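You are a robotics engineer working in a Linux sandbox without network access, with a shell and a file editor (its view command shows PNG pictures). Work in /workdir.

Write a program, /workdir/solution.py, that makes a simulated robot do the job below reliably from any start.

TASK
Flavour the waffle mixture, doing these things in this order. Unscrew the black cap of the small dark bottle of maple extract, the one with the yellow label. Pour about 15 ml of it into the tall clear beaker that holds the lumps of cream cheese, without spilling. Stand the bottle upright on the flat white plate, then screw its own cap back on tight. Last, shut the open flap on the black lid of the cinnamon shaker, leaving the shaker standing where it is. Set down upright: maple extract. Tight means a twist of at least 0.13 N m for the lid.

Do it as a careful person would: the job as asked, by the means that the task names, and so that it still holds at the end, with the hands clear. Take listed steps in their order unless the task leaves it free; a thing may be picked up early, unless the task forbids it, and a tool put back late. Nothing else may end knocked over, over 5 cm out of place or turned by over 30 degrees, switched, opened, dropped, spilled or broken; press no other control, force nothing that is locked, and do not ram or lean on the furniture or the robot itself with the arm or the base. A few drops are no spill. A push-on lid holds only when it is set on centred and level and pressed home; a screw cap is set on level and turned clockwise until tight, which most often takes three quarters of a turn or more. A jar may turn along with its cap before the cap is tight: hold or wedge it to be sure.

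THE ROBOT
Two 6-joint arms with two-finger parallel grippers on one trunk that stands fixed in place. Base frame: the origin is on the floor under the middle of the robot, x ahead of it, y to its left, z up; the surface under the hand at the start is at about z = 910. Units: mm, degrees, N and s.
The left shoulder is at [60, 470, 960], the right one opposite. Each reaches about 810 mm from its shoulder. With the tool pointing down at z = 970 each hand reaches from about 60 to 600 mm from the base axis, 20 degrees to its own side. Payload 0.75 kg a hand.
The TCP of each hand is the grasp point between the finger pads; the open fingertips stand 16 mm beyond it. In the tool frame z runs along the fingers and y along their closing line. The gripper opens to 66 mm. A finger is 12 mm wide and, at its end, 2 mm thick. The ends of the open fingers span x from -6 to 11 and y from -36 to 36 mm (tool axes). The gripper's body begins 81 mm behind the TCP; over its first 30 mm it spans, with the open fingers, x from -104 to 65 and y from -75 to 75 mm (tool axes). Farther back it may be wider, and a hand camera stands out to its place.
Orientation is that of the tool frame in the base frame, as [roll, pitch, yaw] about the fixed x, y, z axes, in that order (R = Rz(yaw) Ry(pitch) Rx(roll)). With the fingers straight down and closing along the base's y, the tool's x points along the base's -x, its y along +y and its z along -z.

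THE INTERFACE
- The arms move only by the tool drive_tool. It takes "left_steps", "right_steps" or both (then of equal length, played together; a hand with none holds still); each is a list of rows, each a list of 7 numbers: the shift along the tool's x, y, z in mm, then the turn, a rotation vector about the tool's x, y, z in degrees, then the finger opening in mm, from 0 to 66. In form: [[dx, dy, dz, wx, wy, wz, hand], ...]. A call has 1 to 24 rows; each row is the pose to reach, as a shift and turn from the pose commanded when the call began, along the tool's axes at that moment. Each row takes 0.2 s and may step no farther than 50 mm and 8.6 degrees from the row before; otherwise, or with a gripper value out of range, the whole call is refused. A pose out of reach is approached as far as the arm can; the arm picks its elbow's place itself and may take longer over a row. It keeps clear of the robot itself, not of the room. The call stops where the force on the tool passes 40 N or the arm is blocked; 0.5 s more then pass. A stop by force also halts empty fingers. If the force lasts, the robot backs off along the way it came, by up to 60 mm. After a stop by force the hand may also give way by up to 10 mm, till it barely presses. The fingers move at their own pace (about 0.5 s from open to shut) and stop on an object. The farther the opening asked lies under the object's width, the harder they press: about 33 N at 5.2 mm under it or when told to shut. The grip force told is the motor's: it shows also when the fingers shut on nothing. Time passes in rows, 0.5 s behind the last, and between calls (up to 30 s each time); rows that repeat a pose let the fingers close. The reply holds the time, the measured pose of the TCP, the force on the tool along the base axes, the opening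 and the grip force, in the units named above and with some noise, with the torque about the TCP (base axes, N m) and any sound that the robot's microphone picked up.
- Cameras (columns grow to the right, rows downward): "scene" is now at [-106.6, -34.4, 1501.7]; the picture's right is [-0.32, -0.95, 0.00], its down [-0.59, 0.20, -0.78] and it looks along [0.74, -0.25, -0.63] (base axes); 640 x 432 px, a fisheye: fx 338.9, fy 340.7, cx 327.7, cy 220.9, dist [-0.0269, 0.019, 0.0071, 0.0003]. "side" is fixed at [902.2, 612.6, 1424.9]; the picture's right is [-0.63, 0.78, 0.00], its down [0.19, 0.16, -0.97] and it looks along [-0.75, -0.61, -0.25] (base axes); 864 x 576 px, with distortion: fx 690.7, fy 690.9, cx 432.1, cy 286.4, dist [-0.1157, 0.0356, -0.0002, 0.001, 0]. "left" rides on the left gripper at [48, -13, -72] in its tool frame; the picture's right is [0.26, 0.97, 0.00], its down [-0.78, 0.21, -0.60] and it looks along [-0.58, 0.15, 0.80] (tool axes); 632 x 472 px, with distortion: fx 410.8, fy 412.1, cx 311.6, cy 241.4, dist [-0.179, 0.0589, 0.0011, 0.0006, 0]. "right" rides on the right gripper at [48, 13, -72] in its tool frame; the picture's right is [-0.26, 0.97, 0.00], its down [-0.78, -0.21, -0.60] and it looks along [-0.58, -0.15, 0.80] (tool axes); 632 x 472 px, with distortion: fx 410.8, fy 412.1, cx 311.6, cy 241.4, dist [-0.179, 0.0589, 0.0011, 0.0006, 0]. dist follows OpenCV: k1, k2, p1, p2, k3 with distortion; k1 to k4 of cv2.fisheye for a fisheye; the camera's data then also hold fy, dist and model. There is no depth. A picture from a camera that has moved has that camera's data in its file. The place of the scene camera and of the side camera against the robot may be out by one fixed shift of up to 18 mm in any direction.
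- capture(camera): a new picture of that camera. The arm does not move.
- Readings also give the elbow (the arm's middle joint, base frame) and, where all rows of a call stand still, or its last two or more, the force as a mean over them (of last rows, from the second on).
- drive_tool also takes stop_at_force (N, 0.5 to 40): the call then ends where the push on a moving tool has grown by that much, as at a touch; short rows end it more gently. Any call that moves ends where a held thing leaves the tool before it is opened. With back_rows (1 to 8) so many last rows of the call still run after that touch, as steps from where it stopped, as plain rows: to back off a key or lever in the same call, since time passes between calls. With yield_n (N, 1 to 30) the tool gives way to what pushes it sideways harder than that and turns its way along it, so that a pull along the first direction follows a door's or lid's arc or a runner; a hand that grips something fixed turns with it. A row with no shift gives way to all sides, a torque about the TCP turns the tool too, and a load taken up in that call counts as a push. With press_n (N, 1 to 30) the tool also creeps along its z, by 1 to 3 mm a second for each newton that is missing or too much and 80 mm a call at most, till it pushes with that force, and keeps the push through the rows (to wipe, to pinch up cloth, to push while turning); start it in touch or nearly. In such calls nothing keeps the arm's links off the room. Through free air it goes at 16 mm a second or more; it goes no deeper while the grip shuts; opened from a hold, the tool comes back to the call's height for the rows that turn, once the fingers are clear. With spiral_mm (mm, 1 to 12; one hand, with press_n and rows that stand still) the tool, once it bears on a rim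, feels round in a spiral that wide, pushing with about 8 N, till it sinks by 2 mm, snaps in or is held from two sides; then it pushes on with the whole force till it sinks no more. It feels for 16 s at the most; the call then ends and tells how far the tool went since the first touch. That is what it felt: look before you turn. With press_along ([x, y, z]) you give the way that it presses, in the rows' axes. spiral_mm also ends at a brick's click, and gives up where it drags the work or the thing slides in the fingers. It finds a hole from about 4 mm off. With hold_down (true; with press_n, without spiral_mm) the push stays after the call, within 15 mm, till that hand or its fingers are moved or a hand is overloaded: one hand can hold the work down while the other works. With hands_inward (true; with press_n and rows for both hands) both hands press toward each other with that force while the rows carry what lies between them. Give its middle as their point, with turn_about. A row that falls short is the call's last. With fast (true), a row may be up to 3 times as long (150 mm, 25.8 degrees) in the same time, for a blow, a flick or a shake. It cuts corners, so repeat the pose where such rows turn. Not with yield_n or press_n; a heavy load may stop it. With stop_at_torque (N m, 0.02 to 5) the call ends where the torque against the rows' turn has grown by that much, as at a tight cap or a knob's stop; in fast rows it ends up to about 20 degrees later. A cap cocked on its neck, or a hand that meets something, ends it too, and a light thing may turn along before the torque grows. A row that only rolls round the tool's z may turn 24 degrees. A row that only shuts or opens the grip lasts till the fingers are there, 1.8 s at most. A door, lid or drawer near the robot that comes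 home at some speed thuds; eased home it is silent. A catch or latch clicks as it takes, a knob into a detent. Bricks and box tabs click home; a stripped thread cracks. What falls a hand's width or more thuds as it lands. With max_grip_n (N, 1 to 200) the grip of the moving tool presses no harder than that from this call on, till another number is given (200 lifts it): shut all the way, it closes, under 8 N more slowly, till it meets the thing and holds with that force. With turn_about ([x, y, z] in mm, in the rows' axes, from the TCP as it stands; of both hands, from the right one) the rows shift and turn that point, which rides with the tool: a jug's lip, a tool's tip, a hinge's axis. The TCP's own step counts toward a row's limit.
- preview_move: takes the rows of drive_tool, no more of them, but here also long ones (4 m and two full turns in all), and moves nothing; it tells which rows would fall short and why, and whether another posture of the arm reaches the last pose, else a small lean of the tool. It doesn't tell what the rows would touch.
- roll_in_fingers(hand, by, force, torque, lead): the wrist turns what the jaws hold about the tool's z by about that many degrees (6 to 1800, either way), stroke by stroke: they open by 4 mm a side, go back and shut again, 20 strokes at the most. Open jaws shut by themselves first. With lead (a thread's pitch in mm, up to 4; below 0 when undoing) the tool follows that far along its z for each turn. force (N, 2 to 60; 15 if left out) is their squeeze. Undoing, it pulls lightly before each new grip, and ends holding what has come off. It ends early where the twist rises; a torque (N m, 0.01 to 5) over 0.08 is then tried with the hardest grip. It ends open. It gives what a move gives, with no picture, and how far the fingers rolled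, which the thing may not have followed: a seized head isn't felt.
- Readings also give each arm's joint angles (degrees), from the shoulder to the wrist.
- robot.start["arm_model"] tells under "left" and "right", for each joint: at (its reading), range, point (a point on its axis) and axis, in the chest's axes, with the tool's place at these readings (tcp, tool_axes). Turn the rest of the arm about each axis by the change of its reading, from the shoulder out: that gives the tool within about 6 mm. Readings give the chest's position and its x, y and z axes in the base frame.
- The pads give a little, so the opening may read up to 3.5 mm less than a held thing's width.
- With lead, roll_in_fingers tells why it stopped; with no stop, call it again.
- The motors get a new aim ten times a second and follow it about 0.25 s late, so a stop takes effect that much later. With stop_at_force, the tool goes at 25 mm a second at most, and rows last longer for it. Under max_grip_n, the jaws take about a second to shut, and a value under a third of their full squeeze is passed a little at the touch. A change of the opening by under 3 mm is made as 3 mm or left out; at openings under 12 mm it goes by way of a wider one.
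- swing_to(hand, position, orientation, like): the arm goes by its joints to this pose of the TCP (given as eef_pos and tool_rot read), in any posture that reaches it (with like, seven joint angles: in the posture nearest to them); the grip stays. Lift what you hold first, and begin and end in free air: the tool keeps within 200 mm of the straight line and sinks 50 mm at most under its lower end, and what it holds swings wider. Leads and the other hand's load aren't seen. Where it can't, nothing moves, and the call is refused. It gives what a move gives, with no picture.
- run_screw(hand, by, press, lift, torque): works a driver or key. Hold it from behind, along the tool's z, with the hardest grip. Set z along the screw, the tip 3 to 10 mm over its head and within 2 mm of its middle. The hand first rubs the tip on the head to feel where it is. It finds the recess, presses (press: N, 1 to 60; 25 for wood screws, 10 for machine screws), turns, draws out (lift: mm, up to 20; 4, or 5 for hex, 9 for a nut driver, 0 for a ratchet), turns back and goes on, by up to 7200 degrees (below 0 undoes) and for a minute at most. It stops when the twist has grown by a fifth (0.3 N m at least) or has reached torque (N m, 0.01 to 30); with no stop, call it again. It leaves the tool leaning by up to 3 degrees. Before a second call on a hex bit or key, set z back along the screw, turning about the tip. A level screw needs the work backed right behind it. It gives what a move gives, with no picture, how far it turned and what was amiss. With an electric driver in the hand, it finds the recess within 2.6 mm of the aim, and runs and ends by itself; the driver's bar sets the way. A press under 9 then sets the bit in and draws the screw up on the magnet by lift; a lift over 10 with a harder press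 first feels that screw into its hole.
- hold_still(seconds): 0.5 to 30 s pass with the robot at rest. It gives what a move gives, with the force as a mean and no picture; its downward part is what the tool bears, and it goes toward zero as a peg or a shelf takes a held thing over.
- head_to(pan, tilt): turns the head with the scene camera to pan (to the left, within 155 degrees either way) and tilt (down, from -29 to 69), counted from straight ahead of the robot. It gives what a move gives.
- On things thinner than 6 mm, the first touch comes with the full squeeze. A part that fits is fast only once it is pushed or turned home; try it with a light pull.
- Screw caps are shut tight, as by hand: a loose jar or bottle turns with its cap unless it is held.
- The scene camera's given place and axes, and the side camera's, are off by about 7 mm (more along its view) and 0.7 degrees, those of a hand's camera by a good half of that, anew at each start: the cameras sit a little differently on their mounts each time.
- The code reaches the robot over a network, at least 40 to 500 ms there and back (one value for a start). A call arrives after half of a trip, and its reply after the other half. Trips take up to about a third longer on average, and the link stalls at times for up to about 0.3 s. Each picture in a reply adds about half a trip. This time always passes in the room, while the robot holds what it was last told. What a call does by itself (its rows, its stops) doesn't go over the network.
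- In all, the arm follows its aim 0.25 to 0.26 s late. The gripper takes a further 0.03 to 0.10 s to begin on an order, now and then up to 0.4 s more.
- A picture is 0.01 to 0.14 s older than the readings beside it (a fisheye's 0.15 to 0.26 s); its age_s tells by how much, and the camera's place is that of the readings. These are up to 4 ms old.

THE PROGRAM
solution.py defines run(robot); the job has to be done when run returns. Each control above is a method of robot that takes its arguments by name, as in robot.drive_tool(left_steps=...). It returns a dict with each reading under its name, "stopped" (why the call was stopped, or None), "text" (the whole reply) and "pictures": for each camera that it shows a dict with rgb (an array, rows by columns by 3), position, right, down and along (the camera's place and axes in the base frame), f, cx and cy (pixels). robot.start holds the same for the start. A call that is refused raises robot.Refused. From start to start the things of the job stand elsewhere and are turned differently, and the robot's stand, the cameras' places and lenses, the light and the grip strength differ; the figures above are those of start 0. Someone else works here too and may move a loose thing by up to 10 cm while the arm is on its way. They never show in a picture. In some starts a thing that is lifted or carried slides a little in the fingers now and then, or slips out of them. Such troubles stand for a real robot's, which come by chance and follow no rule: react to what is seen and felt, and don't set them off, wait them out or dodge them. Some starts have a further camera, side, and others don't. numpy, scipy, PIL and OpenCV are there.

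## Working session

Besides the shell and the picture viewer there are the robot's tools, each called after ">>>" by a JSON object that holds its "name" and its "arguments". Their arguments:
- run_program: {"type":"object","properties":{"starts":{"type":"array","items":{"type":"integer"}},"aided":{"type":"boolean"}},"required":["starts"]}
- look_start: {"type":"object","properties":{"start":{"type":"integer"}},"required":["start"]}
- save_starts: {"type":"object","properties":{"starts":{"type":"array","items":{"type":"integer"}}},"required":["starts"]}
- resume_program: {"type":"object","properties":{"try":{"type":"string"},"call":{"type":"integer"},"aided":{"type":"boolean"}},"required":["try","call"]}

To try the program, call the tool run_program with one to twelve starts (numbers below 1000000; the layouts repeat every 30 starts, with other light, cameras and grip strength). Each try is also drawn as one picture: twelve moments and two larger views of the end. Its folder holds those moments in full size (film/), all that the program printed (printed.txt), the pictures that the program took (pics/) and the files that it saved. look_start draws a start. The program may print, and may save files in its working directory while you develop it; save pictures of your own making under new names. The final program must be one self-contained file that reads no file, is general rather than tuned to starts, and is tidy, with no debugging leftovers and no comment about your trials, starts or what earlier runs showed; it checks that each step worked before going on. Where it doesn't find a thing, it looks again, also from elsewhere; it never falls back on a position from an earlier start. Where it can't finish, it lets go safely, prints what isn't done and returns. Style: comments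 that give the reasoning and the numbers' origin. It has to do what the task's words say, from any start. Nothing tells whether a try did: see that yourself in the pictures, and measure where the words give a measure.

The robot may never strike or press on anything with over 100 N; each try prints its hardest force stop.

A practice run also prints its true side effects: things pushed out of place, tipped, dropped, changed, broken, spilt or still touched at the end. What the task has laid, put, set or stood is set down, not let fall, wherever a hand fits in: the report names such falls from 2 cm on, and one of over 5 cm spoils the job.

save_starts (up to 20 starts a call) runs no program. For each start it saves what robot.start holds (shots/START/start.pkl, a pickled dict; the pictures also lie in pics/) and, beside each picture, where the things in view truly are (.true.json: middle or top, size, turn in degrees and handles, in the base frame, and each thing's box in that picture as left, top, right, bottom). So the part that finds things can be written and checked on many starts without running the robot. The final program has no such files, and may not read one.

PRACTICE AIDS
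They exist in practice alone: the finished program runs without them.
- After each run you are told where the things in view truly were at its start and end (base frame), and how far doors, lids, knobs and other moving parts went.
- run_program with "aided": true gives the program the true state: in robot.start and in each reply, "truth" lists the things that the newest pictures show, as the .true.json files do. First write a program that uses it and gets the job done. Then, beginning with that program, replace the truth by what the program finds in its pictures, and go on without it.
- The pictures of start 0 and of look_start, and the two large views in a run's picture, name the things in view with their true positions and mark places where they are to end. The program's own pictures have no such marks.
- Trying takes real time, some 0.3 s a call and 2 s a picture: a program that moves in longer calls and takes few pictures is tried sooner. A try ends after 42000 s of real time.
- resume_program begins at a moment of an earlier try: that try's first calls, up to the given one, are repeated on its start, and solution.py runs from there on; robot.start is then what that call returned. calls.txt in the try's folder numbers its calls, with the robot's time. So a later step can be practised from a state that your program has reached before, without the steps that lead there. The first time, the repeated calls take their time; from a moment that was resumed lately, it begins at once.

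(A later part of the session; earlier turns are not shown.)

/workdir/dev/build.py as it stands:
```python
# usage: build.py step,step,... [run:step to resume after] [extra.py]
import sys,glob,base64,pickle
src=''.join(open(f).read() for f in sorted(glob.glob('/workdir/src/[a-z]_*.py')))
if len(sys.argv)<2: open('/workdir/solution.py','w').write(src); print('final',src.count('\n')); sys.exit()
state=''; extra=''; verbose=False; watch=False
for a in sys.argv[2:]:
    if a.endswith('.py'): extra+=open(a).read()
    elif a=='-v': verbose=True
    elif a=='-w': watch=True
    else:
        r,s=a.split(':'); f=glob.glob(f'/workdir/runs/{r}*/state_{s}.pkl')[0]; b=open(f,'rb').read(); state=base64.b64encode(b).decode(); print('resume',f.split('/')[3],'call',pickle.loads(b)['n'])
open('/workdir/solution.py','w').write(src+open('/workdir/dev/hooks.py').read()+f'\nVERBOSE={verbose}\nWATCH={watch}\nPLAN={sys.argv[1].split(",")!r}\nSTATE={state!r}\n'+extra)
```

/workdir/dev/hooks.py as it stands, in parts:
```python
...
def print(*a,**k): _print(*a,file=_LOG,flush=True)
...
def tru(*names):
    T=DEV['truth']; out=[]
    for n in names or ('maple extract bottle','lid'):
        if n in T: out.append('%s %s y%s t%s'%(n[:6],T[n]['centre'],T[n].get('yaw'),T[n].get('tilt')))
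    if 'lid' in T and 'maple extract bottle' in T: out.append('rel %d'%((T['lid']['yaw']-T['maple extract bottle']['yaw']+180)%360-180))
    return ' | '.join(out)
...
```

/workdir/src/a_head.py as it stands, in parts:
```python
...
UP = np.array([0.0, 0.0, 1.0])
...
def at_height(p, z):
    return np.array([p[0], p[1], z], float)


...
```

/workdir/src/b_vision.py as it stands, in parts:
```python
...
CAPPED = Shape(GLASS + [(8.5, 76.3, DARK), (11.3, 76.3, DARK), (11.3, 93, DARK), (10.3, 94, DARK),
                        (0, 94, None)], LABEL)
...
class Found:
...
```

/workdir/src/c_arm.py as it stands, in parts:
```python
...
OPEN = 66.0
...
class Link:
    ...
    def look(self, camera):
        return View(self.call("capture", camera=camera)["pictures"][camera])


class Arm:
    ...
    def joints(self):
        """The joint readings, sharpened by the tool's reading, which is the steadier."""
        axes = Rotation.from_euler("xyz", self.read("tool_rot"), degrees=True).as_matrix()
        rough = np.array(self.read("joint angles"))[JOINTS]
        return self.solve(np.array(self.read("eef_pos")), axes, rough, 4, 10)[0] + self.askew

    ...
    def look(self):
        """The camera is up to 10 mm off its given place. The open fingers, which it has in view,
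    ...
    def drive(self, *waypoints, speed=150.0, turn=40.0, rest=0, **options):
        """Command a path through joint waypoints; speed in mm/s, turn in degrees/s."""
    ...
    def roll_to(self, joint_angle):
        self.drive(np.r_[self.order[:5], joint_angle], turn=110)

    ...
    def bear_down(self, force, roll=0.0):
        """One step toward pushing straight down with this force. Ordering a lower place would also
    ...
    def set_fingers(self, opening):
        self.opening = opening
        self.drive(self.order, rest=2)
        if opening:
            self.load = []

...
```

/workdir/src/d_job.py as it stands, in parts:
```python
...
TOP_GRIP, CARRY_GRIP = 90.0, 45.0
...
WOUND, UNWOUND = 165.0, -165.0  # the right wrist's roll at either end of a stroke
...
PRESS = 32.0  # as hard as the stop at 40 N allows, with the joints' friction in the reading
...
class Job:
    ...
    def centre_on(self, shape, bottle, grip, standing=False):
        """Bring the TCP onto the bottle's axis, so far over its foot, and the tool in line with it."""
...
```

```bash
cd /workdir; for d in runs/04[6789]_* runs/052_* runs/055_*; do echo -n "$d: "; grep -E "^== (fetch_bottle|finish)" $d/log.txt | sed -E 's/.*(maple.*)/\1/' | tr '\n' ';' ; echo; done; cat runs/055_start74/printed.txt; cat dev/sum.py
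```

```text
runs/046_start0: maple  [122.0, -43.0, 1041.0] y-61.0 t2 | lid [121.0, -43.0, 1080.0] y-61.0 t2 | rel 0;maple  [346.0, -232.0, 962.0] y-58.0 t0 | lid [346.0, -232.0, 1002.0] y19.0 t0 | rel 77;
runs/046_start12: maple  [129.0, -41.0, 1038.0] y114.0 t1 | lid [128.0, -42.0, 1078.0] y114.0 t1 | rel 0;maple  [407.0, -329.0, 962.0] y93.0 t0 | lid [407.0, -329.0, 1002.0] y167.0 t0 | rel 74;
runs/046_start16: maple  [123.0, -41.0, 1036.0] y-133.0 t2 | lid [122.0, -42.0, 1076.0] y-133.0 t2 | rel 0;maple  [404.0, -220.0, 962.0] y-136.0 t0 | lid [404.0, -220.0, 1002.0] y-55.0 t0 | rel 81;
runs/046_start19: maple  [112.0, -42.0, 1034.0] y-104.0 t1 | lid [112.0, -42.0, 1074.0] y-104.0 t1 | rel 0;maple  [480.0, -251.0, 962.0] y-132.0 t0 | lid [480.0, -251.0, 1002.0] y-66.0 t0 | rel 66;
runs/046_start46: maple  [118.0, -43.0, 1037.0] y-134.0 t1 | lid [117.0, -43.0, 1077.0] y-134.0 t1 | rel 0;maple  [405.0, -227.0, 962.0] y-169.0 t0 | lid [405.0, -227.0, 1002.0] y-102.0 t0 | rel 67;
runs/046_start7: maple  [116.0, -32.0, 1029.0] y-53.0 t1 | lid [116.0, -33.0, 1069.0] y-53.0 t1 | rel 0;maple  [322.0, -368.0, 962.0] y-71.0 t0 | lid [322.0, -368.0, 1002.0] y-5.0 t0 | rel 66;
runs/046_start8: maple  [106.0, -32.0, 1032.0] y-133.0 t3 | lid [108.0, -32.0, 1072.0] y-133.0 t3 | rel 0;maple  [344.0, -170.0, 962.0] y-125.0 t0 | lid [344.0, -170.0, 1002.0] y-54.0 t0 | rel 71;
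runs/047_start30: maple  [130.0, -40.0, 1034.0] y-64.0 t1 | lid [129.0, -39.0, 1074.0] y-64.0 t1 | rel 0;
runs/047_start31: maple  [102.0, -37.0, 1037.0] y-35.0 t1 | lid [101.0, -37.0, 1077.0] y-35.0 t1 | rel 0;maple  [443.0, -391.0, 962.0] y-53.0 t0 | lid [443.0, -391.0, 1002.0] y16.0 t0 | rel 69;
runs/047_start32: maple  [106.0, -36.0, 1025.0] y-160.0 t5 | lid [109.0, -36.0, 1065.0] y-160.0 t5 | rel 0;maple  [333.0, -311.0, 962.0] y-172.0 t0 | lid [333.0, -311.0, 1002.0] y-118.0 t0 | rel 54;
runs/047_start33: maple  [108.0, -38.0, 1038.0] y19.0 t1 | lid [108.0, -39.0, 1078.0] y19.0 t1 | rel 0;maple  [384.0, -221.0, 962.0] y18.0 t0 | lid [384.0, -221.0, 1002.0] y96.0 t0 | rel 78;
runs/047_start34: maple  [107.0, -36.0, 1036.0] y40.0 t1 | lid [107.0, -36.0, 1076.0] y40.0 t1 | rel 0;maple  [343.0, -419.0, 962.0] y12.0 t0 | lid [343.0, -419.0, 1002.0] y98.0 t0 | rel 86;
runs/047_start35: maple  [126.0, -40.0, 1037.0] y-64.0 t2 | lid [125.0, -41.0, 1077.0] y-64.0 t2 | rel 0;maple  [329.0, -287.0, 962.0] y130.0 t0 | lid [329.0, -287.0, 1002.0] y-156.0 t0 | rel 74;
runs/047_start36: maple  [122.0, -34.0, 1040.0] y-63.0 t2 | lid [122.0, -35.0, 1080.0] y-63.0 t2 | rel 0;maple  [389.0, -307.0, 962.0] y-67.0 t0 | lid [389.0, -307.0, 1002.0] y-3.0 t0 | rel 64;
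runs/047_start37: maple  [114.0, -32.0, 1032.0] y-53.0 t1 | lid [114.0, -33.0, 1072.0] y-53.0 t1 | rel 0;maple  [326.0, -374.0, 962.0] y-149.0 t0 | lid [326.0, -374.0, 1002.0] y-50.0 t0 | rel 99;
runs/047_start38: maple  [105.0, -34.0, 1025.0] y-134.0 t2 | lid [106.0, -33.0, 1065.0] y-134.0 t2 | rel 0;maple  [338.0, -174.0, 962.0] y-176.0 t0 | lid [338.0, -174.0, 1002.0] y-110.0 t0 | rel 66;
runs/047_start39: maple  [106.0, -32.0, 1028.0] y74.0 t2 | lid [108.0, -32.0, 1068.0] y74.0 t2 | rel 0;maple  [374.0, -445.0, 962.0] y36.0 t0 | lid [374.0, -445.0, 1002.0] y97.0 t0 | rel 61;
runs/047_start40: 
runs/047_start41: maple  [113.0, -35.0, 1033.0] y13.0 t1 | lid [113.0, -36.0, 1073.0] y13.0 t1 | rel 0;maple  [512.0, -259.0, 962.0] y-37.0 t0 | lid [512.0, -259.0, 1002.0] y43.0 t0 | rel 80;
runs/048_start30: maple  [126.0, -40.0, 1034.0] y-69.0 t1 | lid [125.0, -39.0, 1074.0] y-69.0 t1 | rel 0;
runs/048_start34: maple  [109.0, -35.0, 1036.0] y40.0 t1 | lid [109.0, -35.0, 1076.0] y40.0 t1 | rel 0;
runs/048_start39: 
runs/048_start40: maple  [108.0, -34.0, 1033.0] y14.0 t1 | lid [107.0, -33.0, 1073.0] y14.0 t1 | rel 0;
runs/048_start42: maple  [126.0, -41.0, 1035.0] y98.0 t1 | lid [125.0, -41.0, 1075.0] y98.0 t1 | rel 0;
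runs/048_start43: maple  [122.0, -43.0, 1038.0] y78.0 t0 | lid [122.0, -43.0, 1078.0] y78.0 t0 | rel 0;
runs/048_start44: maple  [116.0, -38.0, 1036.0] y-72.0 t1 | lid [116.0, -39.0, 1076.0] y-72.0 t1 | rel 0;
runs/048_start45: maple  [111.0, -36.0, 1034.0] y46.0 t1 | lid [110.0, -36.0, 1074.0] y46.0 t1 | rel 0;
runs/049_start34: maple  [111.0, -34.0, 1034.0] y36.0 t1 | lid [111.0, -35.0, 1074.0] y36.0 t1 | rel 0;
runs/049_start40: maple  [106.0, -33.0, 1027.0] y17.0 t0 | lid [106.0, -33.0, 1067.0] y17.0 t0 | rel 0;
runs/049_start42: maple  [129.0, -40.0, 1036.0] y98.0 t1 | lid [128.0, -40.0, 1076.0] y98.0 t1 | rel 0;
runs/049_start43: maple  [122.0, -43.0, 1036.0] y78.0 t1 | lid [121.0, -43.0, 1076.0] y78.0 t1 | rel 0;
runs/049_start44: maple  [116.0, -37.0, 1035.0] y-72.0 t1 | lid [116.0, -38.0, 1075.0] y-72.0 t1 | rel 0;
runs/049_start45: maple  [109.0, -37.0, 1035.0] y46.0 t1 | lid [108.0, -37.0, 1075.0] y46.0 t1 | rel 0;
runs/052_start60: 
runs/052_start63: maple  [108.0, -39.0, 1039.0] y18.0 t0 | lid [108.0, -39.0, 1079.0] y18.0 t0 | rel 0;
runs/052_start65: maple  [118.0, -39.0, 1038.0] y-152.0 t1 | lid [118.0, -39.0, 1078.0] y-152.0 t1 | rel 0;
runs/052_start66: 
runs/052_start67: maple  [112.0, -38.0, 1038.0] y113.0 t7 | lid [116.0, -38.0, 1078.0] y113.0 t7 | rel 0;
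runs/052_start71: 
runs/052_start74: maple  [113.0, -39.0, 1032.0] y-76.0 t2 | lid [112.0, -39.0, 1072.0] y-76.0 t2 | rel 0;
runs/052_start78: 
runs/055_start64: 
runs/055_start65: 
runs/055_start66: 
runs/055_start67: 
runs/055_start73: 
runs/055_start74: 
/workdir/runs/055_start74
# short summary of runs: sum.py first last
import sys,glob,re
A=[a for a in sys.argv if a!='-c']
for n in range(int(A[1]),int(A[-1])+1):
  for run in sorted(glob.glob(f'/workdir/runs/{n:03d}_start*')):
    try: L=open(run+'/log.txt').read().split('\n')
    except Exception: print(run,'no log'); continue
    out=[]
    for l in L:
        if 'STOP' in l or 'FAIL' in l or ('>' in l[:6] and 'stopped' not in l): out.append(l.strip()[:150])
        elif 'load slid' in l: out.append('slid'+l.split()[2])
        elif l.startswith('   way'): out.append(l[7:l.index(')')+1].replace(' ',''))
        elif 'mouth err' in l: out.append(l.strip())
        elif 'centred' in l and '-c' in sys.argv: out.append('\n'+l.strip())
        elif 'stood' in l: out.append('stood %.1f'%float(l.replace(']','').split()[-1]))
        elif 'seen_depth' in l: out.append('sd'+l.split()[-1])
        elif 'seated' in l: out.append('true'+l.split()[-1])
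        elif 'hang_cap' in l: out.append('hc'+l.split()[-1])
    low={}
    for l in L:
        m=re.match(r"\s+find \(\d+, '(\w+)'\) (\w+) ([\d.]+)",l)
        if m: low[m[2]]=min(low.get(m[2],9),float(m[3]))
    i=[k for k,l in enumerate(L) if l.startswith(('== pick_cap','== stand_on'))]; j=[k for k,l in enumerate(L) if l.startswith(('== set_cap_on','== fetch_cap'))]
    land=sum('lower' in l for l in L[i[0]:j[0]]) if i and j else None
    last=[l for l in L if l.startswith('==')]
    print(run.split('/')[-1],'|',' | '.join(out),'| landings',land,'| low',low,'|',last[-1][:40] if last else '')
```

```bash
cd /workdir; grep -vE "tip |band|find" runs/055_start74/log.txt | cut -c1-210 | tail -75 | head -55; cat dev/x9.py
```

```text
   load slid -3.8 [-0.3  0.4 38.5] [  1.4   0.3 -57.3] maple  [419.0, -154.0, 1045.0] y-33.0 t1 | rel 0
   load slid -0.4 [ 0.3  0.6 38.1] [  0.7   0.3 -57.3] maple  [114.0, -34.0, 1039.0] y-81.0 t2 | rel 0
   fingers 0 91 left [ 115.7  -30.1 1028.7] q [ 82.8  10.2 130.   -2.7 -54.4  -1. ] lead [ 0.1 -0.2 -0.6  0.5 -0.5 -0.2] gap 35.5 F [-2.5, 8.1, 0.9] T 0.13
   fingers 66 92 right [ 106.6  -34.4 1036.1] q [84.4 16.  73.3 -1.1 91.3 90.9] lead [-0.5 -0.6  0.2  1.   0.3 -0.7] gap 66.0 F [0.3, -3.6, -2.1] T 0.06
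   centred CAPPED calls 11 moved [  3.4   1.6 -10.5] miss [-1.5  0.7 -1.6] lean [1.  0.3] sc 0.40
   fingers 0 108 right [ 106.9  -34.7 1079.5] q [ 84.1  15.2  66.1  -0.6  97.1 164.1] lead [-0.5  0.7 -0.6  1.2  0.4 -0.4] gap 21.4 F [1.0, -0.1, 3.4] T 0.04
   hang_cap 16.0
   lower 128 True [ 426.4 -563.2  951.9] by [ -1.9   0.4 -26.1] 
   fingers 66 129 right [ 422.7 -571.8  926.5] q [-15.9   8.3 105.7   0.4  66.   -1.3] lead [ 1.3  0.9  0.1 -0.4  0.   1.3] gap 64.9 F [-2.4, -6.8, 11.9] T 0.17
   stood [ 424.6 -562.5  909.8]
Not done: pour 15 ml into the beaker: injected before tip.
   centred UNCAPPED calls 8 moved [-3.2  3.  -9.6] miss [0.1 0.2 0.3] lean [-0.   0.2] sc 0.51
   fingers 0 172 right [ 105.1  -31.1 1027.3] q [ 84.1  16.   74.9  -0.   88.7 -90.5] lead [-0.4 -1.4  0.2  0.9  0.6 -0.4] gap 38.4 F [0.5, 11.1, 0.3] T -0.06
   fingers 66 173 left [ 115.6  -30.1 1024.1] q [ 83.1  10.6 130.1  -1.9 -54.3  -2.2] lead [-0.1 -0.5 -0.3 -0.4 -0.2  0.3] gap 65.8 F [0.4, -1.0, 0.9] T 0.02
   load slid -3.9 [ 2.5 -0.3 40.2] [ -0.2   1.2 -57.3] maple  [112.0, -32.0, 1031.0] y-84.0 t2 | rel 70
   handed back 177 405.4 [ 105.5  -34.1 1028.6] maple  [112.0, -32.0, 1031.0] y-84.0 t2 | lid [429.0, -559.0, 919.0] y-14.0 t0 | rel 70
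   lower 191 True [ 388.  -335.5  987. ] by [  0.4   1.2 -20.6] 
   fingers 66 192 right [ 388.4 -334.3  962.1] q [ 20.9   2.3 106.4   2.8  71.6  -1.3] lead [ 0.4  0.4  0.4 -0.7 -0.   0.4] gap 66.0 F [-1.3, -1.2, 3.6] T 0.04
   stood [ 385.9 -333.7  926.2]
   centred UNCAPPED calls 14 moved [  5.2  -6.2 -11.6] miss [-0.9  0.7  0.1] lean [-0.1 -0.2] sc 0.45
   fingers 0 218 right [ 421.9 -567.4  927.9] q [-15.    7.9 105.9  -0.1  66.2   0.2] lead [ 0.6 -0.1  0.2 -1.4  0.2  1. ] gap 21.6 F [2.7, -1.9, 6.3] T 0.03
   fingers 33 219 right [ 421.8 -567.2  927.7] q [-15.    7.9 106.   -0.1  66.2   0.2] lead [ 0.6 -0.1  0.1 -1.4  0.2  1. ] gap 32.6 F [0.8, -1.5, 4.5] T 0.05
   fingers 0 221 right [ 421.1 -566.2  926.9] q [-14.8   8.  106.   -0.2  66.3 -89.6] lead [ 0.4 -0.1  0.  -1.2  0.1  0.8] gap 21.8 F [-2.6, 0.0, -0.4] T -0.02
   hang_cap 15.6
   seen_depth 19.3
   seen_depth 19.3
   hang_cap 15.6
   mouth moved [0.3 0.8 0. ]
   lower 240 True [ 389.2 -340.6 1028.3] by [ 2.   1.  -3.6] 
   lower 256 True [ 387.3 -340.8 1028.8] by [  4.    1.3 -15.3] 
   fingers 66 257 right [ 391.1 -339.8 1013.3] q [  21.4    1.1   97.6    0.1   83.  -165.4] lead [ 0.2  0.8 -0.3 -0.4  0.2  0.4] gap 66.0 F [0.1, -0.7, 1.7] T 0.03
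   seated depth 17.7
   mouth err [0.6 0. ]
   centred CAPPED calls 8 moved [-0.9  1.4 -6.2] miss [-0.2  0.6 -1.3] lean [0.4 0.2] sc 0.38
   fingers 0 267 right [ 390.2 -338.2 1005.6] q [  22.     0.1  100.3   -0.5   79.5 -164.8] lead [ 0.2  0.6 -0.1 -0.4  0.3  0.1] gap 21.4 F [-0.4, -0.9, 3.6] T 0.01
   bear 268 12 F [0.2, -0.1, 8.0] T 0.0 [ 390.2 -338.2 1005.4] q6 -165 lean [ 0.2 -0.4] 
   bear 269 12 F [0.3, -0.2, 12.0] T 0.0 [ 390.2 -338.3 1005.3] q6 -165 lean [ 0.2 -0.4] 
   bear 270 12 F [0.1, -0.3, 10.9] T 0.01 [ 390.2 -338.4 1005.3] q6 -165 lean [ 0.2 -0.4] 
   bear 271 12 F [5.7, 2.1, 15.4] T -0.01 [ 390.1 -338.4 1005.3] q6 -165 lean [ 0.2 -0.4] 
   bear 272 12 F [-3.5, -1.7, 7.6] T 0.07 [ 390.2 -338.6 1004.9] q6 -126 lean [ 0.2 -0.5] 
   bear 273 12 F [0.5, -0.5, 12.5] T 0.09 [ 389.3 -337.6 1004.7] q6 -85 lean [ 0.  -0.4] 
   bear 274 12 F [2.0, 0.2, 12.3] T 0.13 [ 389.7 -337.3 1004.6] q6 -45 lean [ 0.2 -0.4] 
   bear 275 12 F [6.1, 3.0, 14.5] T 0.19 [ 390.4 -338.9 1004.5] q6 -6 lean [ 0.3 -0.5] 
   bear 276 12 F [-1.2, 0.2, 9.4] T 0.11 [ 390.5 -339.5 1004.6] q6 34 lean [ 0.3 -0.6] 
   bear 277 12 F [5.8, 0.0, 16.4] T 0.12 [ 390.9 -340.9 1004.6] q6 74 lean [ 0.2 -0.7] 
   bear 278 12 F [-3.2, -3.8, 5.7] T 0.12 [ 390.4 -340.6 1004.7] q6 114 lean [ 0.1 -0.7] 
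   bear 279 12 F [4.7, 0.3, 15.5] T 0.1 [ 389.8 -339.7 1004.5] q6 154 lean [ 0.  -0.6] 
   bear 280 12 F [-0.2, -0.4, 11.7] T 0.19 [ 389.7 -339.4 1004.5] q6 163 lean [ 0.  -0.5] 
   fingers 66 282 right [ 389.6 -339.  1004.7] q [ 21.9   0.2 100.4  -0.4  79.5 163.1] lead [ 0.4  0.5 -0.2 -0.5  0.2  0.3] gap 66.0 F [-3.2, -0.8, 0.3] T 0.0
   centred CAPPED calls 7 moved [ 2.3 -1.1  1.1] miss [-1.7 -0.2 -2.1] lean [-0.7 -0.1] sc 0.44
   fingers 0 291 right [ 391.7 -339.4 1005.8] q [  21.4    0.8   99.4    0.2   80.5 -164.9] lead [ 0.2  0.6 -0.2 -0.4  0.2  0.3] gap 21.4 F [-11.8, -4.8, 0.5] T -0.02
   bear 292 32.0 F [-4.2, -2.0, 6.5] T -0.05 [ 391.8 -339.4 1005.7] q6 -165 lean [-0.8 -0. ] 
   bear 293 32.0 F [5.8, 2.0, 18.5] T 0.03 [ 391.9 -339.5 1005.5] q6 -165 lean [-0.8 -0. ] 
   bear 294 32.0 F [1.9, 0.8, 21.2] T -0.01 [ 391.8 -339.6 1005.4] q6 -165 lean [-0.8 -0. ] 
   bear 295 32.0 F [9.3, 2.0, 35.2] T 0.04 [ 391.6 -339.6 1005.4] q6 -165 lean [-0.8 -0. ] 

# the real run(), with a Trouble injected at a place that depends on the start
import os
_print(os.getcwd())
def _inject(cls,name,nth,after=False):
    f=getattr(cls,name); n=[0]
    def g(self,*a,**k):
        n[0]+=1
        if n[0]==nth and not after: print('INJECT',name,DEV['n']); raise Trouble('injected before '+name)
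        r=f(self,*a,**k)
        if n[0]==nth: print('INJECT',name,DEV['n']); raise Trouble('injected after '+name)
        return r
    setattr(cls,name,g)
def run(robot):
    x=round([t for t in robot.start['truth'] if t['name']=='maple extract bottle'][0]['centre'][0])
    _inject(Job,*{349:('reach_in',1,True),355:('centre_on',1,True),374:('park_cap',1),419:('tip',2),296:('look_at_plate',1),299:('find_mouth',1,True)}[x])
    FINAL(robot); print(tru())
```

```bash
cd /workdir; for r in 047_start37 047_start32; do echo $r; awk '/== fetch_cap/,/== screw_tight/' runs/$r/log.txt | grep -vE "find" | cut -c1-190; done
```

```text
047_start37
== fetch_cap call 197 t 332.1 real 160 maple  [327.0, -375.0, 962.0] y152.0 t0 | lid [327.0, -375.0, 1005.0] y119.0 t0 | rel -33
   centred CAPPED calls 6 moved [-2.3  0.  -5.2] miss [ 0.8  0.1 -1.2] lean [ 0.  -0.5] sc 0.39
   fingers 0 205 right [ 325.7 -379.5 1006. ] q [  18.6  -13.5  115.     0.4   78.8 -165. ] lead [-0.1  0.2 -0.   0.2  0.  -0.1] gap 21.6 F [-0.9, -1.2, 2.9] T 0.02
   bear 206 12 F [1.0, 0.8, 9.5] T 0.01 [ 325.8 -379.5 1005.8] q6 -165 lean [-0.4  0.2] 
   bear 207 12 F [3.4, 1.8, 14.7] T -0.01 [ 325.7 -379.5 1005.8] q6 -165 lean [-0.4  0.3] 
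   bear 208 12 F [1.6, 0.5, 11.2] T 0.03 [ 325.7 -379.5 1005.8] q6 -165 lean [-0.4  0.3] 
   bear 209 12 F [1.7, 0.2, 10.2] T -0.01 [ 325.7 -379.5 1005.8] q6 -165 lean [-0.4  0.3] 
   bear 210 12 F [-2.2, -1.1, 9.6] T 0.06 [ 325.6 -379.3 1005.2] q6 -125 lean [-0.6  0.4] 
   bear 211 12 F [3.9, 3.0, 13.3] T 0.07 [ 325.2 -378.2 1005.2] q6 -86 lean [-0.6  0.7] 
   bear 212 12 F [1.2, 2.8, 10.6] T 0.1 [ 325.5 -378.2 1005.1] q6 -46 lean [-0.6  0.7] 
   bear 213 12 F [0.4, -1.9, 8.4] T 0.11 [ 326.6 -380.4 1004.7] q6 -6 lean [-0.3  0.2] 
   bear 214 12 F [4.4, -0.3, 17.5] T 0.12 [ 325.7 -380.2 1004.7] q6 34 lean [-0.5  0.2] 
   bear 215 12 F [1.7, 2.6, 11.3] T 0.16 [ 325.  -378.1 1004.7] q6 74 lean [-0.7  0.7] 
   bear 216 12 F [2.7, 2.4, 11.4] T 0.15 [ 325.1 -378.  1004.8] q6 114 lean [-0.6  0.5] 
   bear 217 12 F [2.9, -0.3, 10.6] T 0.06 [ 326.  -379.  1004.9] q6 155 lean [-0.4  0.3] 
   bear 218 12 F [2.7, 0.5, 10.0] T 0.07 [ 326.3 -379.7 1004.8] q6 165 lean [-0.3  0.2] 
   fingers 66 220 right [ 325.8 -379.6 1005.3] q [ 18.5 -13.4 115.    0.5  78.8 164.7] lead [-0.1  0.1 -0.   0.2 -0.  -0. ] gap 65.9 F [-8.9, -3.9, -5.5] T 0.02
   centred CAPPED calls 8 moved [-0.4  1.3  1.9] miss [ 0.8  0.2 -2.1] lean [ 0.5 -0.4] sc 0.43
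   fingers 0 230 right [ 325.5 -378.1 1006.2] q [  19.   -13.9  115.4    0.2   78.1 -163.6] lead [-0.2  0.4 -0.   0.3 -0.   0.1] gap 21.3 F [0.4, -0.7, 3.0] T 0.02
   bear 231 32.0 F [-2.3, 0.3, 7.9] T 0.04 [ 325.6 -378.1 1006.1] q6 -164 lean [0.3 0.4] 
   bear 232 32.0 F [2.9, 0.9, 18.5] T 0.02 [ 325.6 -378.2 1005.9] q6 -164 lean [0.2 0.4] 
   bear 233 32.0 F [3.4, 0.0, 22.9] T 0.0 [ 325.6 -378.4 1005.8] q6 -164 lean [0.2 0.4] 
   bear 234 32.0 F [9.7, 2.9, 36.4] T 0.07 [ 325.6 -378.2 1005.7] q6 -164 lean [0.2 0.4] 
   bear 235 32.0 F [4.9, 0.1, 28.9] T 0.04 [ 325.4 -378.4 1005.3] q6 -124 lean [0.2 0.3] 
   bear 236 32.0 F [8.8, 0.8, 34.7] T 0.04 [ 325.  -378.7 1004.8] q6 -84 lean [0.2 0.3] 
   bear 237 32.0 F [1.9, 0.9, 27.1] T 0.12 [ 324.4 -378.2 1004.6] q6 -44 lean [0.1 0.4] 
   bear 238 32.0 F [1.6, 1.1, 28.9] T 0.19 [ 324.2 -378.1 1004.3] q6 -5 lean [0.  0.4] 
   bear 239 32.0 F [3.3, 1.8, 31.4] T 0.31 [ 323.9 -378.  1004.1] q6 35 lean [-0.1  0.3] 
   fingers 66 241 right [ 324.7 -378.1 1003.7] q [ 18.9 -13.7 115.7   0.4  78.1  35.4] lead [-0.1  0.2 -0.3  0.1  0.  -0. ] gap 65.9 F [1.6, 0.1, 1.8] T -0.03
== screw_tight call 241 t 406.7 real 172 maple  [326.0, -374.0, 962.0] y-149.0 t0 | lid [326.0, -374.0, 1002.0] y-50.0 t0 | rel 99
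047_start32
== fetch_cap call 244 t 372.9 real 101 maple  [333.0, -311.0, 962.0] y55.0 t0 | lid [333.0, -311.0, 1005.0] y9.0 t0 | rel -46
   centred CAPPED calls 7 moved [-0.5  0.1 -3.7] miss [ 0.1  0.3 -0.7] lean [ 0.1 -0.2] sc 0.44
   fingers 0 253 right [ 341.8 -315.3 1006.1] q [  28.6   -5.9  107.2    0.2   79.  -165.1] lead [-0.3  0.1  0.2  0.5 -0.2 -0.3] gap 21.6 F [-6.5, -2.9, -0.7] T -0.02
   bear 254 12 F [3.1, 1.6, 12.6] T 0.05 [ 341.8 -315.3 1006. ] q6 -165 lean [-0.5  0. ] 
   bear 255 12 F [3.2, 1.4, 13.8] T 0.01 [ 341.8 -315.3 1005.9] q6 -165 lean [-0.5  0. ] 
   bear 256 12 F [-2.3, -0.7, 8.5] T -0.02 [ 341.8 -315.4 1005.9] q6 -165 lean [-0.5  0.1] 
   bear 257 12 F [0.7, -1.0, 12.3] T 0.02 [ 341.8 -315.5 1005.9] q6 -165 lean [-0.5  0.1] 
   bear 258 12 F [1.3, 0.7, 13.6] T 0.07 [ 342.  -315.7 1005.6] q6 -126 lean [-0.4 -0. ] 
   bear 259 12 F [1.5, 0.6, 9.2] T 0.07 [ 341.7 -315.7 1005.3] q6 -86 lean [-0.4  0. ] 
   bear 260 12 F [-1.8, -2.2, 8.8] T 0.01 [ 341.5 -315.6 1005. ] q6 -45 lean [-0.4 -0. ] 
   bear 261 12 F [3.3, 1.9, 12.4] T 0.12 [ 340.9 -315.  1004.7] q6 -6 lean [-0.6  0.3] 
   bear 262 12 F [0.5, -1.7, 10.9] T 0.09 [ 341.7 -316.7 1004.1] q6 34 lean [-0.5 -0.2] 
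   bear 263 12 F [-1.2, 0.9, 10.9] T 0.17 [ 340.  -314.7 1004.3] q6 74 lean [-0.8  0.2] 
   bear 264 12 F [-2.3, 2.7, 9.9] T 0.09 [ 340.6 -313.  1004.1] q6 114 lean [-0.6  0.3] 
   bear 265 12 F [3.2, 2.2, 13.8] T 0.1 [ 341.  -314.2 1004.3] q6 154 lean [-0.5  0.1] 
   bear 266 12 F [-1.1, 1.8, 12.3] T 0.16 [ 341.  -314.2 1004.3] q6 164 lean [-0.5  0.1] 
   fingers 66 268 right [ 341.  -314.2 1004.6] q [ 28.8  -5.8 107.4   0.3  78.8 164.8] lead [-0.5 -0.1  0.1  0.3 -0.  -0.4] gap 66.0 F [-3.8, -2.0, -3.0] T -0.01
   centred CAPPED calls 8 moved [-1.9 -0.2  3.8] miss [ 0.4 -0.1 -1. ] lean [ 0.5 -0.3] sc 0.54
   fingers 0 278 right [ 339.8 -315.3 1007.1] q [  28.9   -6.7  107.9    0.    78.4 -164.3] lead [-0.3  0.   0.2  0.5 -0.2 -0.2] gap 21.4 F [1.3, -0.3, 6.3] T 0.04
   bear 279 32.0 F [4.6, 3.0, 15.2] T -0.01 [ 339.8 -315.4 1006.9] q6 -165 lean [0.3 0.3] 
   bear 280 32.0 F [0.6, -1.3, 16.6] T 0.04 [ 339.8 -315.4 1006.9] q6 -165 lean [0.3 0.3] 
   bear 281 32.0 F [3.9, 2.1, 25.6] T -0.01 [ 339.7 -315.5 1006.9] q6 -164 lean [0.3 0.2] 
   bear 282 32.0 F [9.1, 5.7, 33.1] T 0.01 [ 339.7 -315.5 1006.7] q6 -165 lean [0.3 0.3] 
   bear 283 32.0 F [4.6, 2.9, 30.2] T 0.06 [ 339.5 -315.9 1006.2] q6 -125 lean [0.3 0.3] 
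   bear 284 32.0 F [4.7, 2.8, 30.6] T 0.07 [ 339.  -316.4 1005.8] q6 -85 lean [0.1 0.1] 
   bear 285 32.0 F [5.1, 3.3, 33.1] T 0.24 [ 338.4 -316.7 1005.4] q6 -46 lean [-0.1  0.2] 
   bear 286 32.0 F [8.8, 5.7, 33.1] T 0.28 [ 338.5 -316.9 1004.9] q6 -6 lean [0. 0.] 
   fingers 66 288 right [ 338.5 -316.6 1005.3] q [ 28.7  -6.7 108.3   0.1  78.5  -5.5] lead [-0.2  0.  -0.1  0.4 -0.3 -0.4] gap 66.0 F [-3.1, -2.8, -2.4] T 0.01
== screw_tight call 288 t 433.1 real 112 maple  [333.0, -311.0, 962.0] y-172.0 t0 | lid [333.0, -311.0, 1002.0] y-118.0 t0 | rel 54
```

```bash
cd /workdir; grep -h "handed back" runs/04[67]_*/log.txt | sed -E 's/.*rel/rel/' | tr '\n' ' '; echo; for d in runs/04[67]_*; do grep -hE "^== (fetch_cap|set_cap_on|screw_tight)" $d/log.txt | sed -E 's/.*rel/rel/' | tr '\n' ' '; echo $d; done; ls runs/052_start74; sed -n 300,312p runs/055_start74/calls.txt | cut -c1-150
```

```text
rel 87 rel 64 rel 83 rel 83 rel 76 rel 54 rel 99 rel 68 rel 57 rel 95 rel 66 rel 50 rel 55 rel 55 rel 61 rel 59 rel 89 
rel -23 rel 77 runs/046_start0
rel -26 rel 74 runs/046_start12
rel -16 rel 81 runs/046_start16
rel -31 rel 66 runs/046_start19
rel -31 rel 67 runs/046_start46
rel -32 rel 66 runs/046_start7
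rel -28 rel 71 runs/046_start8
runs/047_start30
rel -27 rel 69 runs/047_start31
rel -46 rel 54 runs/047_start32
rel -25 rel 78 runs/047_start33
rel -9 rel 86 runs/047_start34
rel -40 rel 74 runs/047_start35
rel -32 rel 64 runs/047_start36
rel -33 rel 99 runs/047_start37
rel -41 rel 66 runs/047_start38
rel -34 rel 61 runs/047_start39
runs/047_start40
rel -21 rel 80 runs/047_start41
calls.txt
film
film.png
log.pkl
log.txt
looks.pkl
pics
printed.txt
solution.py
state_fetch_bottle.pkl
state_hand_to_left.pkl
state_park_cap.pkl
state_unscrew.pkl
300 616.4 s drive_tool
301 618.6 s drive_tool
302 621.1 s drive_tool
303 623.3 s drive_tool
304 625.0 s drive_tool
305 627.0 s drive_tool
306 628.8 s drive_tool
307 629.3 s capture
308 635.9 s drive_tool
309 636.4 s capture
310 642.7 s drive_tool
311 643.2 s capture
312 649.6 s drive_tool
```

```bash
cd /workdir; cat > dev/x10.py <<'EOF'

def more(job):
    a=job.right
    for arm in (job.left,job.right): arm.order=arm.joints; arm.load=[]; arm.opening=OPEN
    job.stood=at_height(a.tcp,918)
    job.link.look('scene'); print('at start',tru())
    for k in range(2):
        a.roll_to(UNWOUND)
        job.stood=job.centre_on(CAPPED,Found(job.stood,UP,1.0),TOP_GRIP,standing=True).foot
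        a.set_fingers(0); resting=a.order
        for _ in range(4): a.bear_down(PRESS)
        while a.order[5]<WOUND-1:
            a.bear_down(PRESS,min(20,WOUND-a.order[5])); job.link.look('scene'); print('        ',tru())
        a.drive(np.r_[resting[:5],a.joints[5]],speed=40); a.set_fingers(OPEN)
        job.link.look('scene'); print('after stroke',tru())
EOF
python3 dev/build.py more 052_start74:park_cap dev/x4.py dev/x10.py
```

```text
resume 052_start74 call 138
```

>>> {"name": "resume_program", "arguments": {"try": "055_start74", "call": 305, "aided": true}}

```text
start 74: the program ran to its end; ended at 763 s after 99 calls; force stops 1, the hardest at 40 N; side effects: none; picture: runs/056_start74/film.png
truly, at the start (base frame, mm): maple extract bottle middle [419.0, -144.0, 955.0], turned -23.0 degrees; mixing beaker middle [382.0, 33.0, 1005.0], turned -138.0 degrees; side plate middle [400.0, -334.0, 920.0], turned -30.0 degrees; cinnamon shaker flap middle [429.0, 180.0, 1055.0], turned to 88.0 degrees (shut 0.0, open 110.0); cinnamon shaker cap middle [430.0, 180.0, 1029.0], turned -90.0 degrees; tongs middle [564.0, -431.0, 925.0], turned -90.0 degrees; cinnamon shaker middle [430.0, 180.0, 972.0], turned -90.0 degrees; lid middle [419.0, -144.0, 995.0], turned -23.0 degrees; cereal bowl middle [614.0, 377.0, 962.0], turned -90.0 degrees; stick blender middle [625.0, -341.0, 940.0], turned -90.0 degrees; blender button middle [625.0, -232.0, 969.0], slid to -0.0 (shut 0.0, open 3.0)
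truly, at the end (base frame, mm): maple extract bottle middle [384.0, -332.0, 962.0], turned 172.0 degrees; mixing beaker middle [382.0, 33.0, 1005.0], turned -138.0 degrees; side plate middle [400.0, -334.0, 920.0], turned -31.0 degrees; cinnamon shaker flap middle [429.0, 180.0, 1055.0], turned to 88.0 degrees (shut 0.0, open 110.0); lid middle [384.0, -332.0, 1002.0], turned -135.0 degrees; tongs middle [564.0, -431.0, 925.0], turned -90.0 degrees; stick blender middle [625.0, -341.0, 940.0], turned -90.0 degrees; blender button middle [625.0, -232.0, 969.0], slid to -0.0 (shut 0.0, open 3.0); left gadget drawer middle [497.0, -293.0, 758.0], slid to 0.0 (shut 0.0, open 360.0); cinnamon shaker cap middle [430.0, 180.0, 1029.0], turned -90.0 degrees; cream cheese lump middle [385.0, 36.0, 939.0]; sweetener bottle cap middle [568.0, -15.0, 917.0], turned -90.0 degrees; cream cheese slice middle [373.0, 44.0, 971.0]; cinnamon shaker middle [430.0, 180.0, 972.0], turned -90.0 degrees; blender cord middle [745.0, -213.0, 931.0]; cereal bowl middle [614.0, 377.0, 962.0], turned -90.0 degrees
truly, parts that move: cinnamon shaker flap turns from 0 (shut) to 110 (open) degrees: 88 at the start, 88 to 88 on the way, 88 at the end; blender button slides from 0 (shut) to 3 (open) mm: -0 at the start, -0 to -0 on the way, -0 at the end; left gadget drawer slides from 0 (shut) to 360 (open) mm: 0 at the start, 0 to 0 on the way, 0 at the end; right gadget drawer slides from 0 (shut) to 360 (open) mm: 0 at the start, 0 to 0 on the way, 0 at the end; cutlery drawer slides from 0 (shut) to 360 (open) mm: 0 at the start, 0 to 0 on the way, 0 at the end
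```

```bash
cd /workdir; cut -c1-170 runs/056_start74/log.txt | grep -v find | awk '/bear/{b=$0; next} /^ +maple/{sub(/^ +/,""); print substr(b,1,60), "|", $0; next} {print}' | cut -c1-190
```

```text
at start maple  [391.0, -333.0, 962.0] y-13.0 t0 | lid [391.0, -333.0, 1003.0] y156.0 t0 | rel 169
   centred CAPPED calls 6 moved [ 0.4 -4.   2.6] miss [-0.2  0.3 -2.1] lean [-0.4  0.2] sc 0.47
   fingers 0 147 right [ 388.4 -339.2 1005.8] q [  21.9    0.2  100.2   -0.3   80.2 -164.5] lead [ 0.2 -0.   0.7  0.1 -0.4  0.4] gap 21.6 F [-4.4, -1.9, 0.0] T 0.0
   bear 152 32.0 F [7.8, 1.5, 33.0] T 0.11 [ 388.1 -339.6 10 | maple  [390.0, -333.0, 962.0] y-13.0 t0 | lid [390.0, -333.0, 1003.0] y136.0 t0 | rel 149
   bear 154 32.0 F [8.4, 2.9, 32.8] T 0.11 [ 387.4 -339.8 10 | maple  [390.0, -333.0, 962.0] y-14.0 t0 | lid [389.0, -333.0, 1002.0] y117.0 t0 | rel 131
   bear 156 32.0 F [3.4, -0.6, 28.7] T 0.23 [ 387.2 -339.9 1 | maple  [389.0, -333.0, 962.0] y-21.0 t0 | lid [389.0, -333.0, 1002.0] y97.0 t0 | rel 118
   bear 158 32.0 F [3.6, 1.1, 31.6] T 0.17 [ 386.7 -339.5 10 | maple  [389.0, -333.0, 962.0] y-28.0 t0 | lid [389.0, -332.0, 1002.0] y77.0 t0 | rel 105
   bear 160 32.0 F [9.0, 4.0, 38.4] T 0.3 [ 386.2 -338.9 100 | maple  [389.0, -332.0, 962.0] y-38.0 t0 | lid [389.0, -332.0, 1002.0] y57.0 t0 | rel 95
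   bear 162 32.0 F [1.4, 0.1, 26.7] T 0.29 [ 386.1 -338.9 10 | maple  [389.0, -332.0, 962.0] y-57.0 t0 | lid [389.0, -332.0, 1002.0] y38.0 t0 | rel 95
   bear 164 32.0 F [4.9, 3.0, 32.7] T 0.3 [ 386.3 -339.1 100 | maple  [390.0, -332.0, 962.0] y-76.0 t0 | lid [390.0, -332.0, 1002.0] y18.0 t0 | rel 94
   bear 166 32.0 F [2.0, 1.6, 32.6] T 0.34 [ 386.3 -339.4 10 | maple  [390.0, -332.0, 962.0] y-96.0 t0 | lid [390.0, -333.0, 1002.0] y-2.0 t0 | rel 94
   bear 168 32.0 F [1.9, 1.0, 30.7] T 0.28 [ 386.3 -339.7 10 | maple  [390.0, -333.0, 962.0] y-116.0 t0 | lid [390.0, -333.0, 1002.0] y-22.0 t0 | rel 94
   bear 170 32.0 F [3.9, 1.8, 33.8] T 0.31 [ 386.  -339.5 10 | maple  [389.0, -333.0, 962.0] y-136.0 t0 | lid [389.0, -333.0, 1002.0] y-42.0 t0 | rel 94
   bear 172 32.0 F [-4.9, -1.8, 24.7] T 0.26 [ 385.5 -339.   | maple  [389.0, -333.0, 962.0] y-156.0 t0 | lid [389.0, -333.0, 1002.0] y-62.0 t0 | rel 94
   bear 174 32.0 F [-5.8, -1.3, 29.5] T 0.26 [ 385.  -337.8  | maple  [388.0, -332.0, 962.0] y-176.0 t0 | lid [388.0, -332.0, 1002.0] y-82.0 t0 | rel 94
   bear 176 32.0 F [1.1, 1.7, 36.4] T 0.25 [ 384.6 -336.9 10 | maple  [387.0, -331.0, 962.0] y165.0 t0 | lid [388.0, -331.0, 1002.0] y-101.0 t0 | rel 94
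   bear 178 32.0 F [4.3, 3.3, 33.7] T 0.28 [ 384.8 -336.8 10 | maple  [387.0, -331.0, 962.0] y145.0 t0 | lid [387.0, -331.0, 1002.0] y-121.0 t0 | rel 94
   bear 180 32.0 F [3.9, 4.2, 33.4] T 0.28 [ 385.1 -337.2 10 | maple  [387.0, -332.0, 962.0] y125.0 t0 | lid [387.0, -332.0, 1002.0] y-141.0 t0 | rel 94
   bear 182 32.0 F [5.5, 4.1, 34.7] T 0.32 [ 385.3 -337.7 10 | maple  [387.0, -332.0, 962.0] y105.0 t0 | lid [387.0, -332.0, 1002.0] y-160.0 t0 | rel 95
   bear 184 32.0 F [-5.0, -0.5, 22.9] T 0.25 [ 385.1 -337.9  | maple  [387.0, -332.0, 962.0] y96.0 t0 | lid [387.0, -332.0, 1002.0] y-170.0 t0 | rel 94
   fingers 66 187 right [ 386.3 -339.8 1004. ] q [ 21.8   0.1 100.7  -0.1  80.2 163.4] lead [ 0.2  0.1  0.2 -0.  -0.4  0.3] gap 66.0 F [-10.6, -3.6, -3.1] T 0.0
after stroke maple  [388.0, -334.0, 962.0] y96.0 t0 | lid [388.0, -334.0, 1002.0] y-169.0 t0 | rel 95
   centred CAPPED calls 6 moved [-4.5 -0.5  4. ] miss [ 1.   0.4 -0.3] lean [-0.1 -0.1] sc 0.46
   fingers 0 196 right [ 383.2 -341.  1007.4] q [  21.8   -1.2  101.6   -0.2   79.7 -165. ] lead [ 0.2  0.2  0.4  0.3 -0.3  0. ] gap 21.6 F [-3.2, -1.9, 3.3] T 0.04
   bear 201 32.0 F [2.8, 1.5, 28.0] T 0.05 [ 382.8 -341.  10 | maple  [387.0, -334.0, 962.0] y96.0 t0 | lid [387.0, -334.0, 1002.0] y171.0 t0 | rel 75
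   bear 203 32.0 F [10.3, 2.1, 35.7] T 0.25 [ 382.3 -341.1 1 | maple  [387.0, -335.0, 962.0] y94.0 t0 | lid [386.0, -335.0, 1002.0] y152.0 t0 | rel 58
   bear 205 32.0 F [0.2, -1.4, 31.1] T 0.3 [ 381.2 -341.4 10 | maple  [385.0, -335.0, 962.0] y78.0 t0 | lid [385.0, -335.0, 1002.0] y133.0 t0 | rel 55
   bear 207 32.0 F [2.1, 1.5, 32.5] T 0.26 [ 380.6 -341.  10 | maple  [384.0, -335.0, 962.0] y60.0 t0 | lid [384.0, -335.0, 1002.0] y113.0 t0 | rel 53
   bear 209 32.0 F [-4.6, -3.4, 25.7] T 0.22 [ 380.4 -340.8  | maple  [384.0, -335.0, 962.0] y41.0 t0 | lid [384.0, -335.0, 1002.0] y94.0 t0 | rel 53
   bear 211 32.0 F [5.6, 3.4, 36.8] T 0.33 [ 380.4 -340.5 10 | maple  [384.0, -334.0, 962.0] y21.0 t0 | lid [384.0, -334.0, 1002.0] y74.0 t0 | rel 53
   bear 213 32.0 F [-2.3, -0.2, 28.0] T 0.28 [ 380.8 -340.8  | maple  [384.0, -334.0, 962.0] y1.0 t0 | lid [384.0, -334.0, 1002.0] y54.0 t0 | rel 53
   bear 215 32.0 F [-3.2, -0.3, 29.4] T 0.31 [ 380.9 -341.   | maple  [384.0, -334.0, 962.0] y-18.0 t0 | lid [384.0, -335.0, 1002.0] y34.0 t0 | rel 52
   bear 217 32.0 F [4.2, 1.2, 36.1] T 0.38 [ 381.  -341.4 10 | maple  [384.0, -335.0, 962.0] y-38.0 t0 | lid [384.0, -335.0, 1002.0] y14.0 t0 | rel 52
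   bear 219 32.0 F [-4.8, -2.6, 29.5] T 0.32 [ 380.9 -341.4  | maple  [384.0, -335.0, 962.0] y-58.0 t0 | lid [384.0, -335.0, 1002.0] y-6.0 t0 | rel 52
   bear 221 32.0 F [1.3, -0.3, 33.7] T 0.29 [ 380.4 -340.9 1 | maple  [384.0, -334.0, 962.0] y-78.0 t0 | lid [384.0, -334.0, 1002.0] y-26.0 t0 | rel 52
   bear 223 32.0 F [2.6, 0.3, 33.8] T 0.32 [ 379.8 -339.9 10 | maple  [383.0, -333.0, 962.0] y-98.0 t0 | lid [383.0, -333.0, 1002.0] y-46.0 t0 | rel 52
   bear 225 32.0 F [3.0, 2.2, 32.4] T 0.29 [ 379.6 -339.2 10 | maple  [383.0, -332.0, 962.0] y-118.0 t0 | lid [383.0, -332.0, 1002.0] y-65.0 t0 | rel 53
   bear 227 32.0 F [0.5, 0.8, 30.2] T 0.26 [ 379.4 -338.4 10 | maple  [383.0, -331.0, 962.0] y-138.0 t0 | lid [383.0, -331.0, 1002.0] y-85.0 t0 | rel 53
   bear 229 32.0 F [0.5, 2.8, 29.9] T 0.27 [ 379.7 -338.6 10 | maple  [383.0, -331.0, 962.0] y-158.0 t0 | lid [383.0, -331.0, 1002.0] y-105.0 t0 | rel 53
   bear 231 32.0 F [2.2, 2.2, 31.8] T 0.27 [ 379.8 -339.1 10 | maple  [384.0, -332.0, 962.0] y-178.0 t0 | lid [384.0, -332.0, 1002.0] y-125.0 t0 | rel 53
   bear 233 32.0 F [-2.1, 0.1, 29.1] T 0.3 [ 380.  -339.6 10 | maple  [384.0, -332.0, 962.0] y172.0 t0 | lid [384.0, -333.0, 1002.0] y-136.0 t0 | rel 52
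   fingers 66 236 right [ 381.3 -339.7 1004.8] q [ 21.9  -0.9 101.8   0.2  79.9 163.9] lead [ 0.1 -0.1  0.3 -0.1 -0.5 -0.1] gap 65.6 F [-8.8, -2.8, -3.1] T -0.04
after stroke maple  [384.0, -332.0, 962.0] y172.0 t0 | lid [384.0, -332.0, 1002.0] y-135.0 t0 | rel 53
== more call 237 t 761.6 real 254 maple  [384.0, -332.0, 962.0] y172.0 t0 | lid [384.0, -332.0, 1002.0] y-135.0 t0 | rel 53
```

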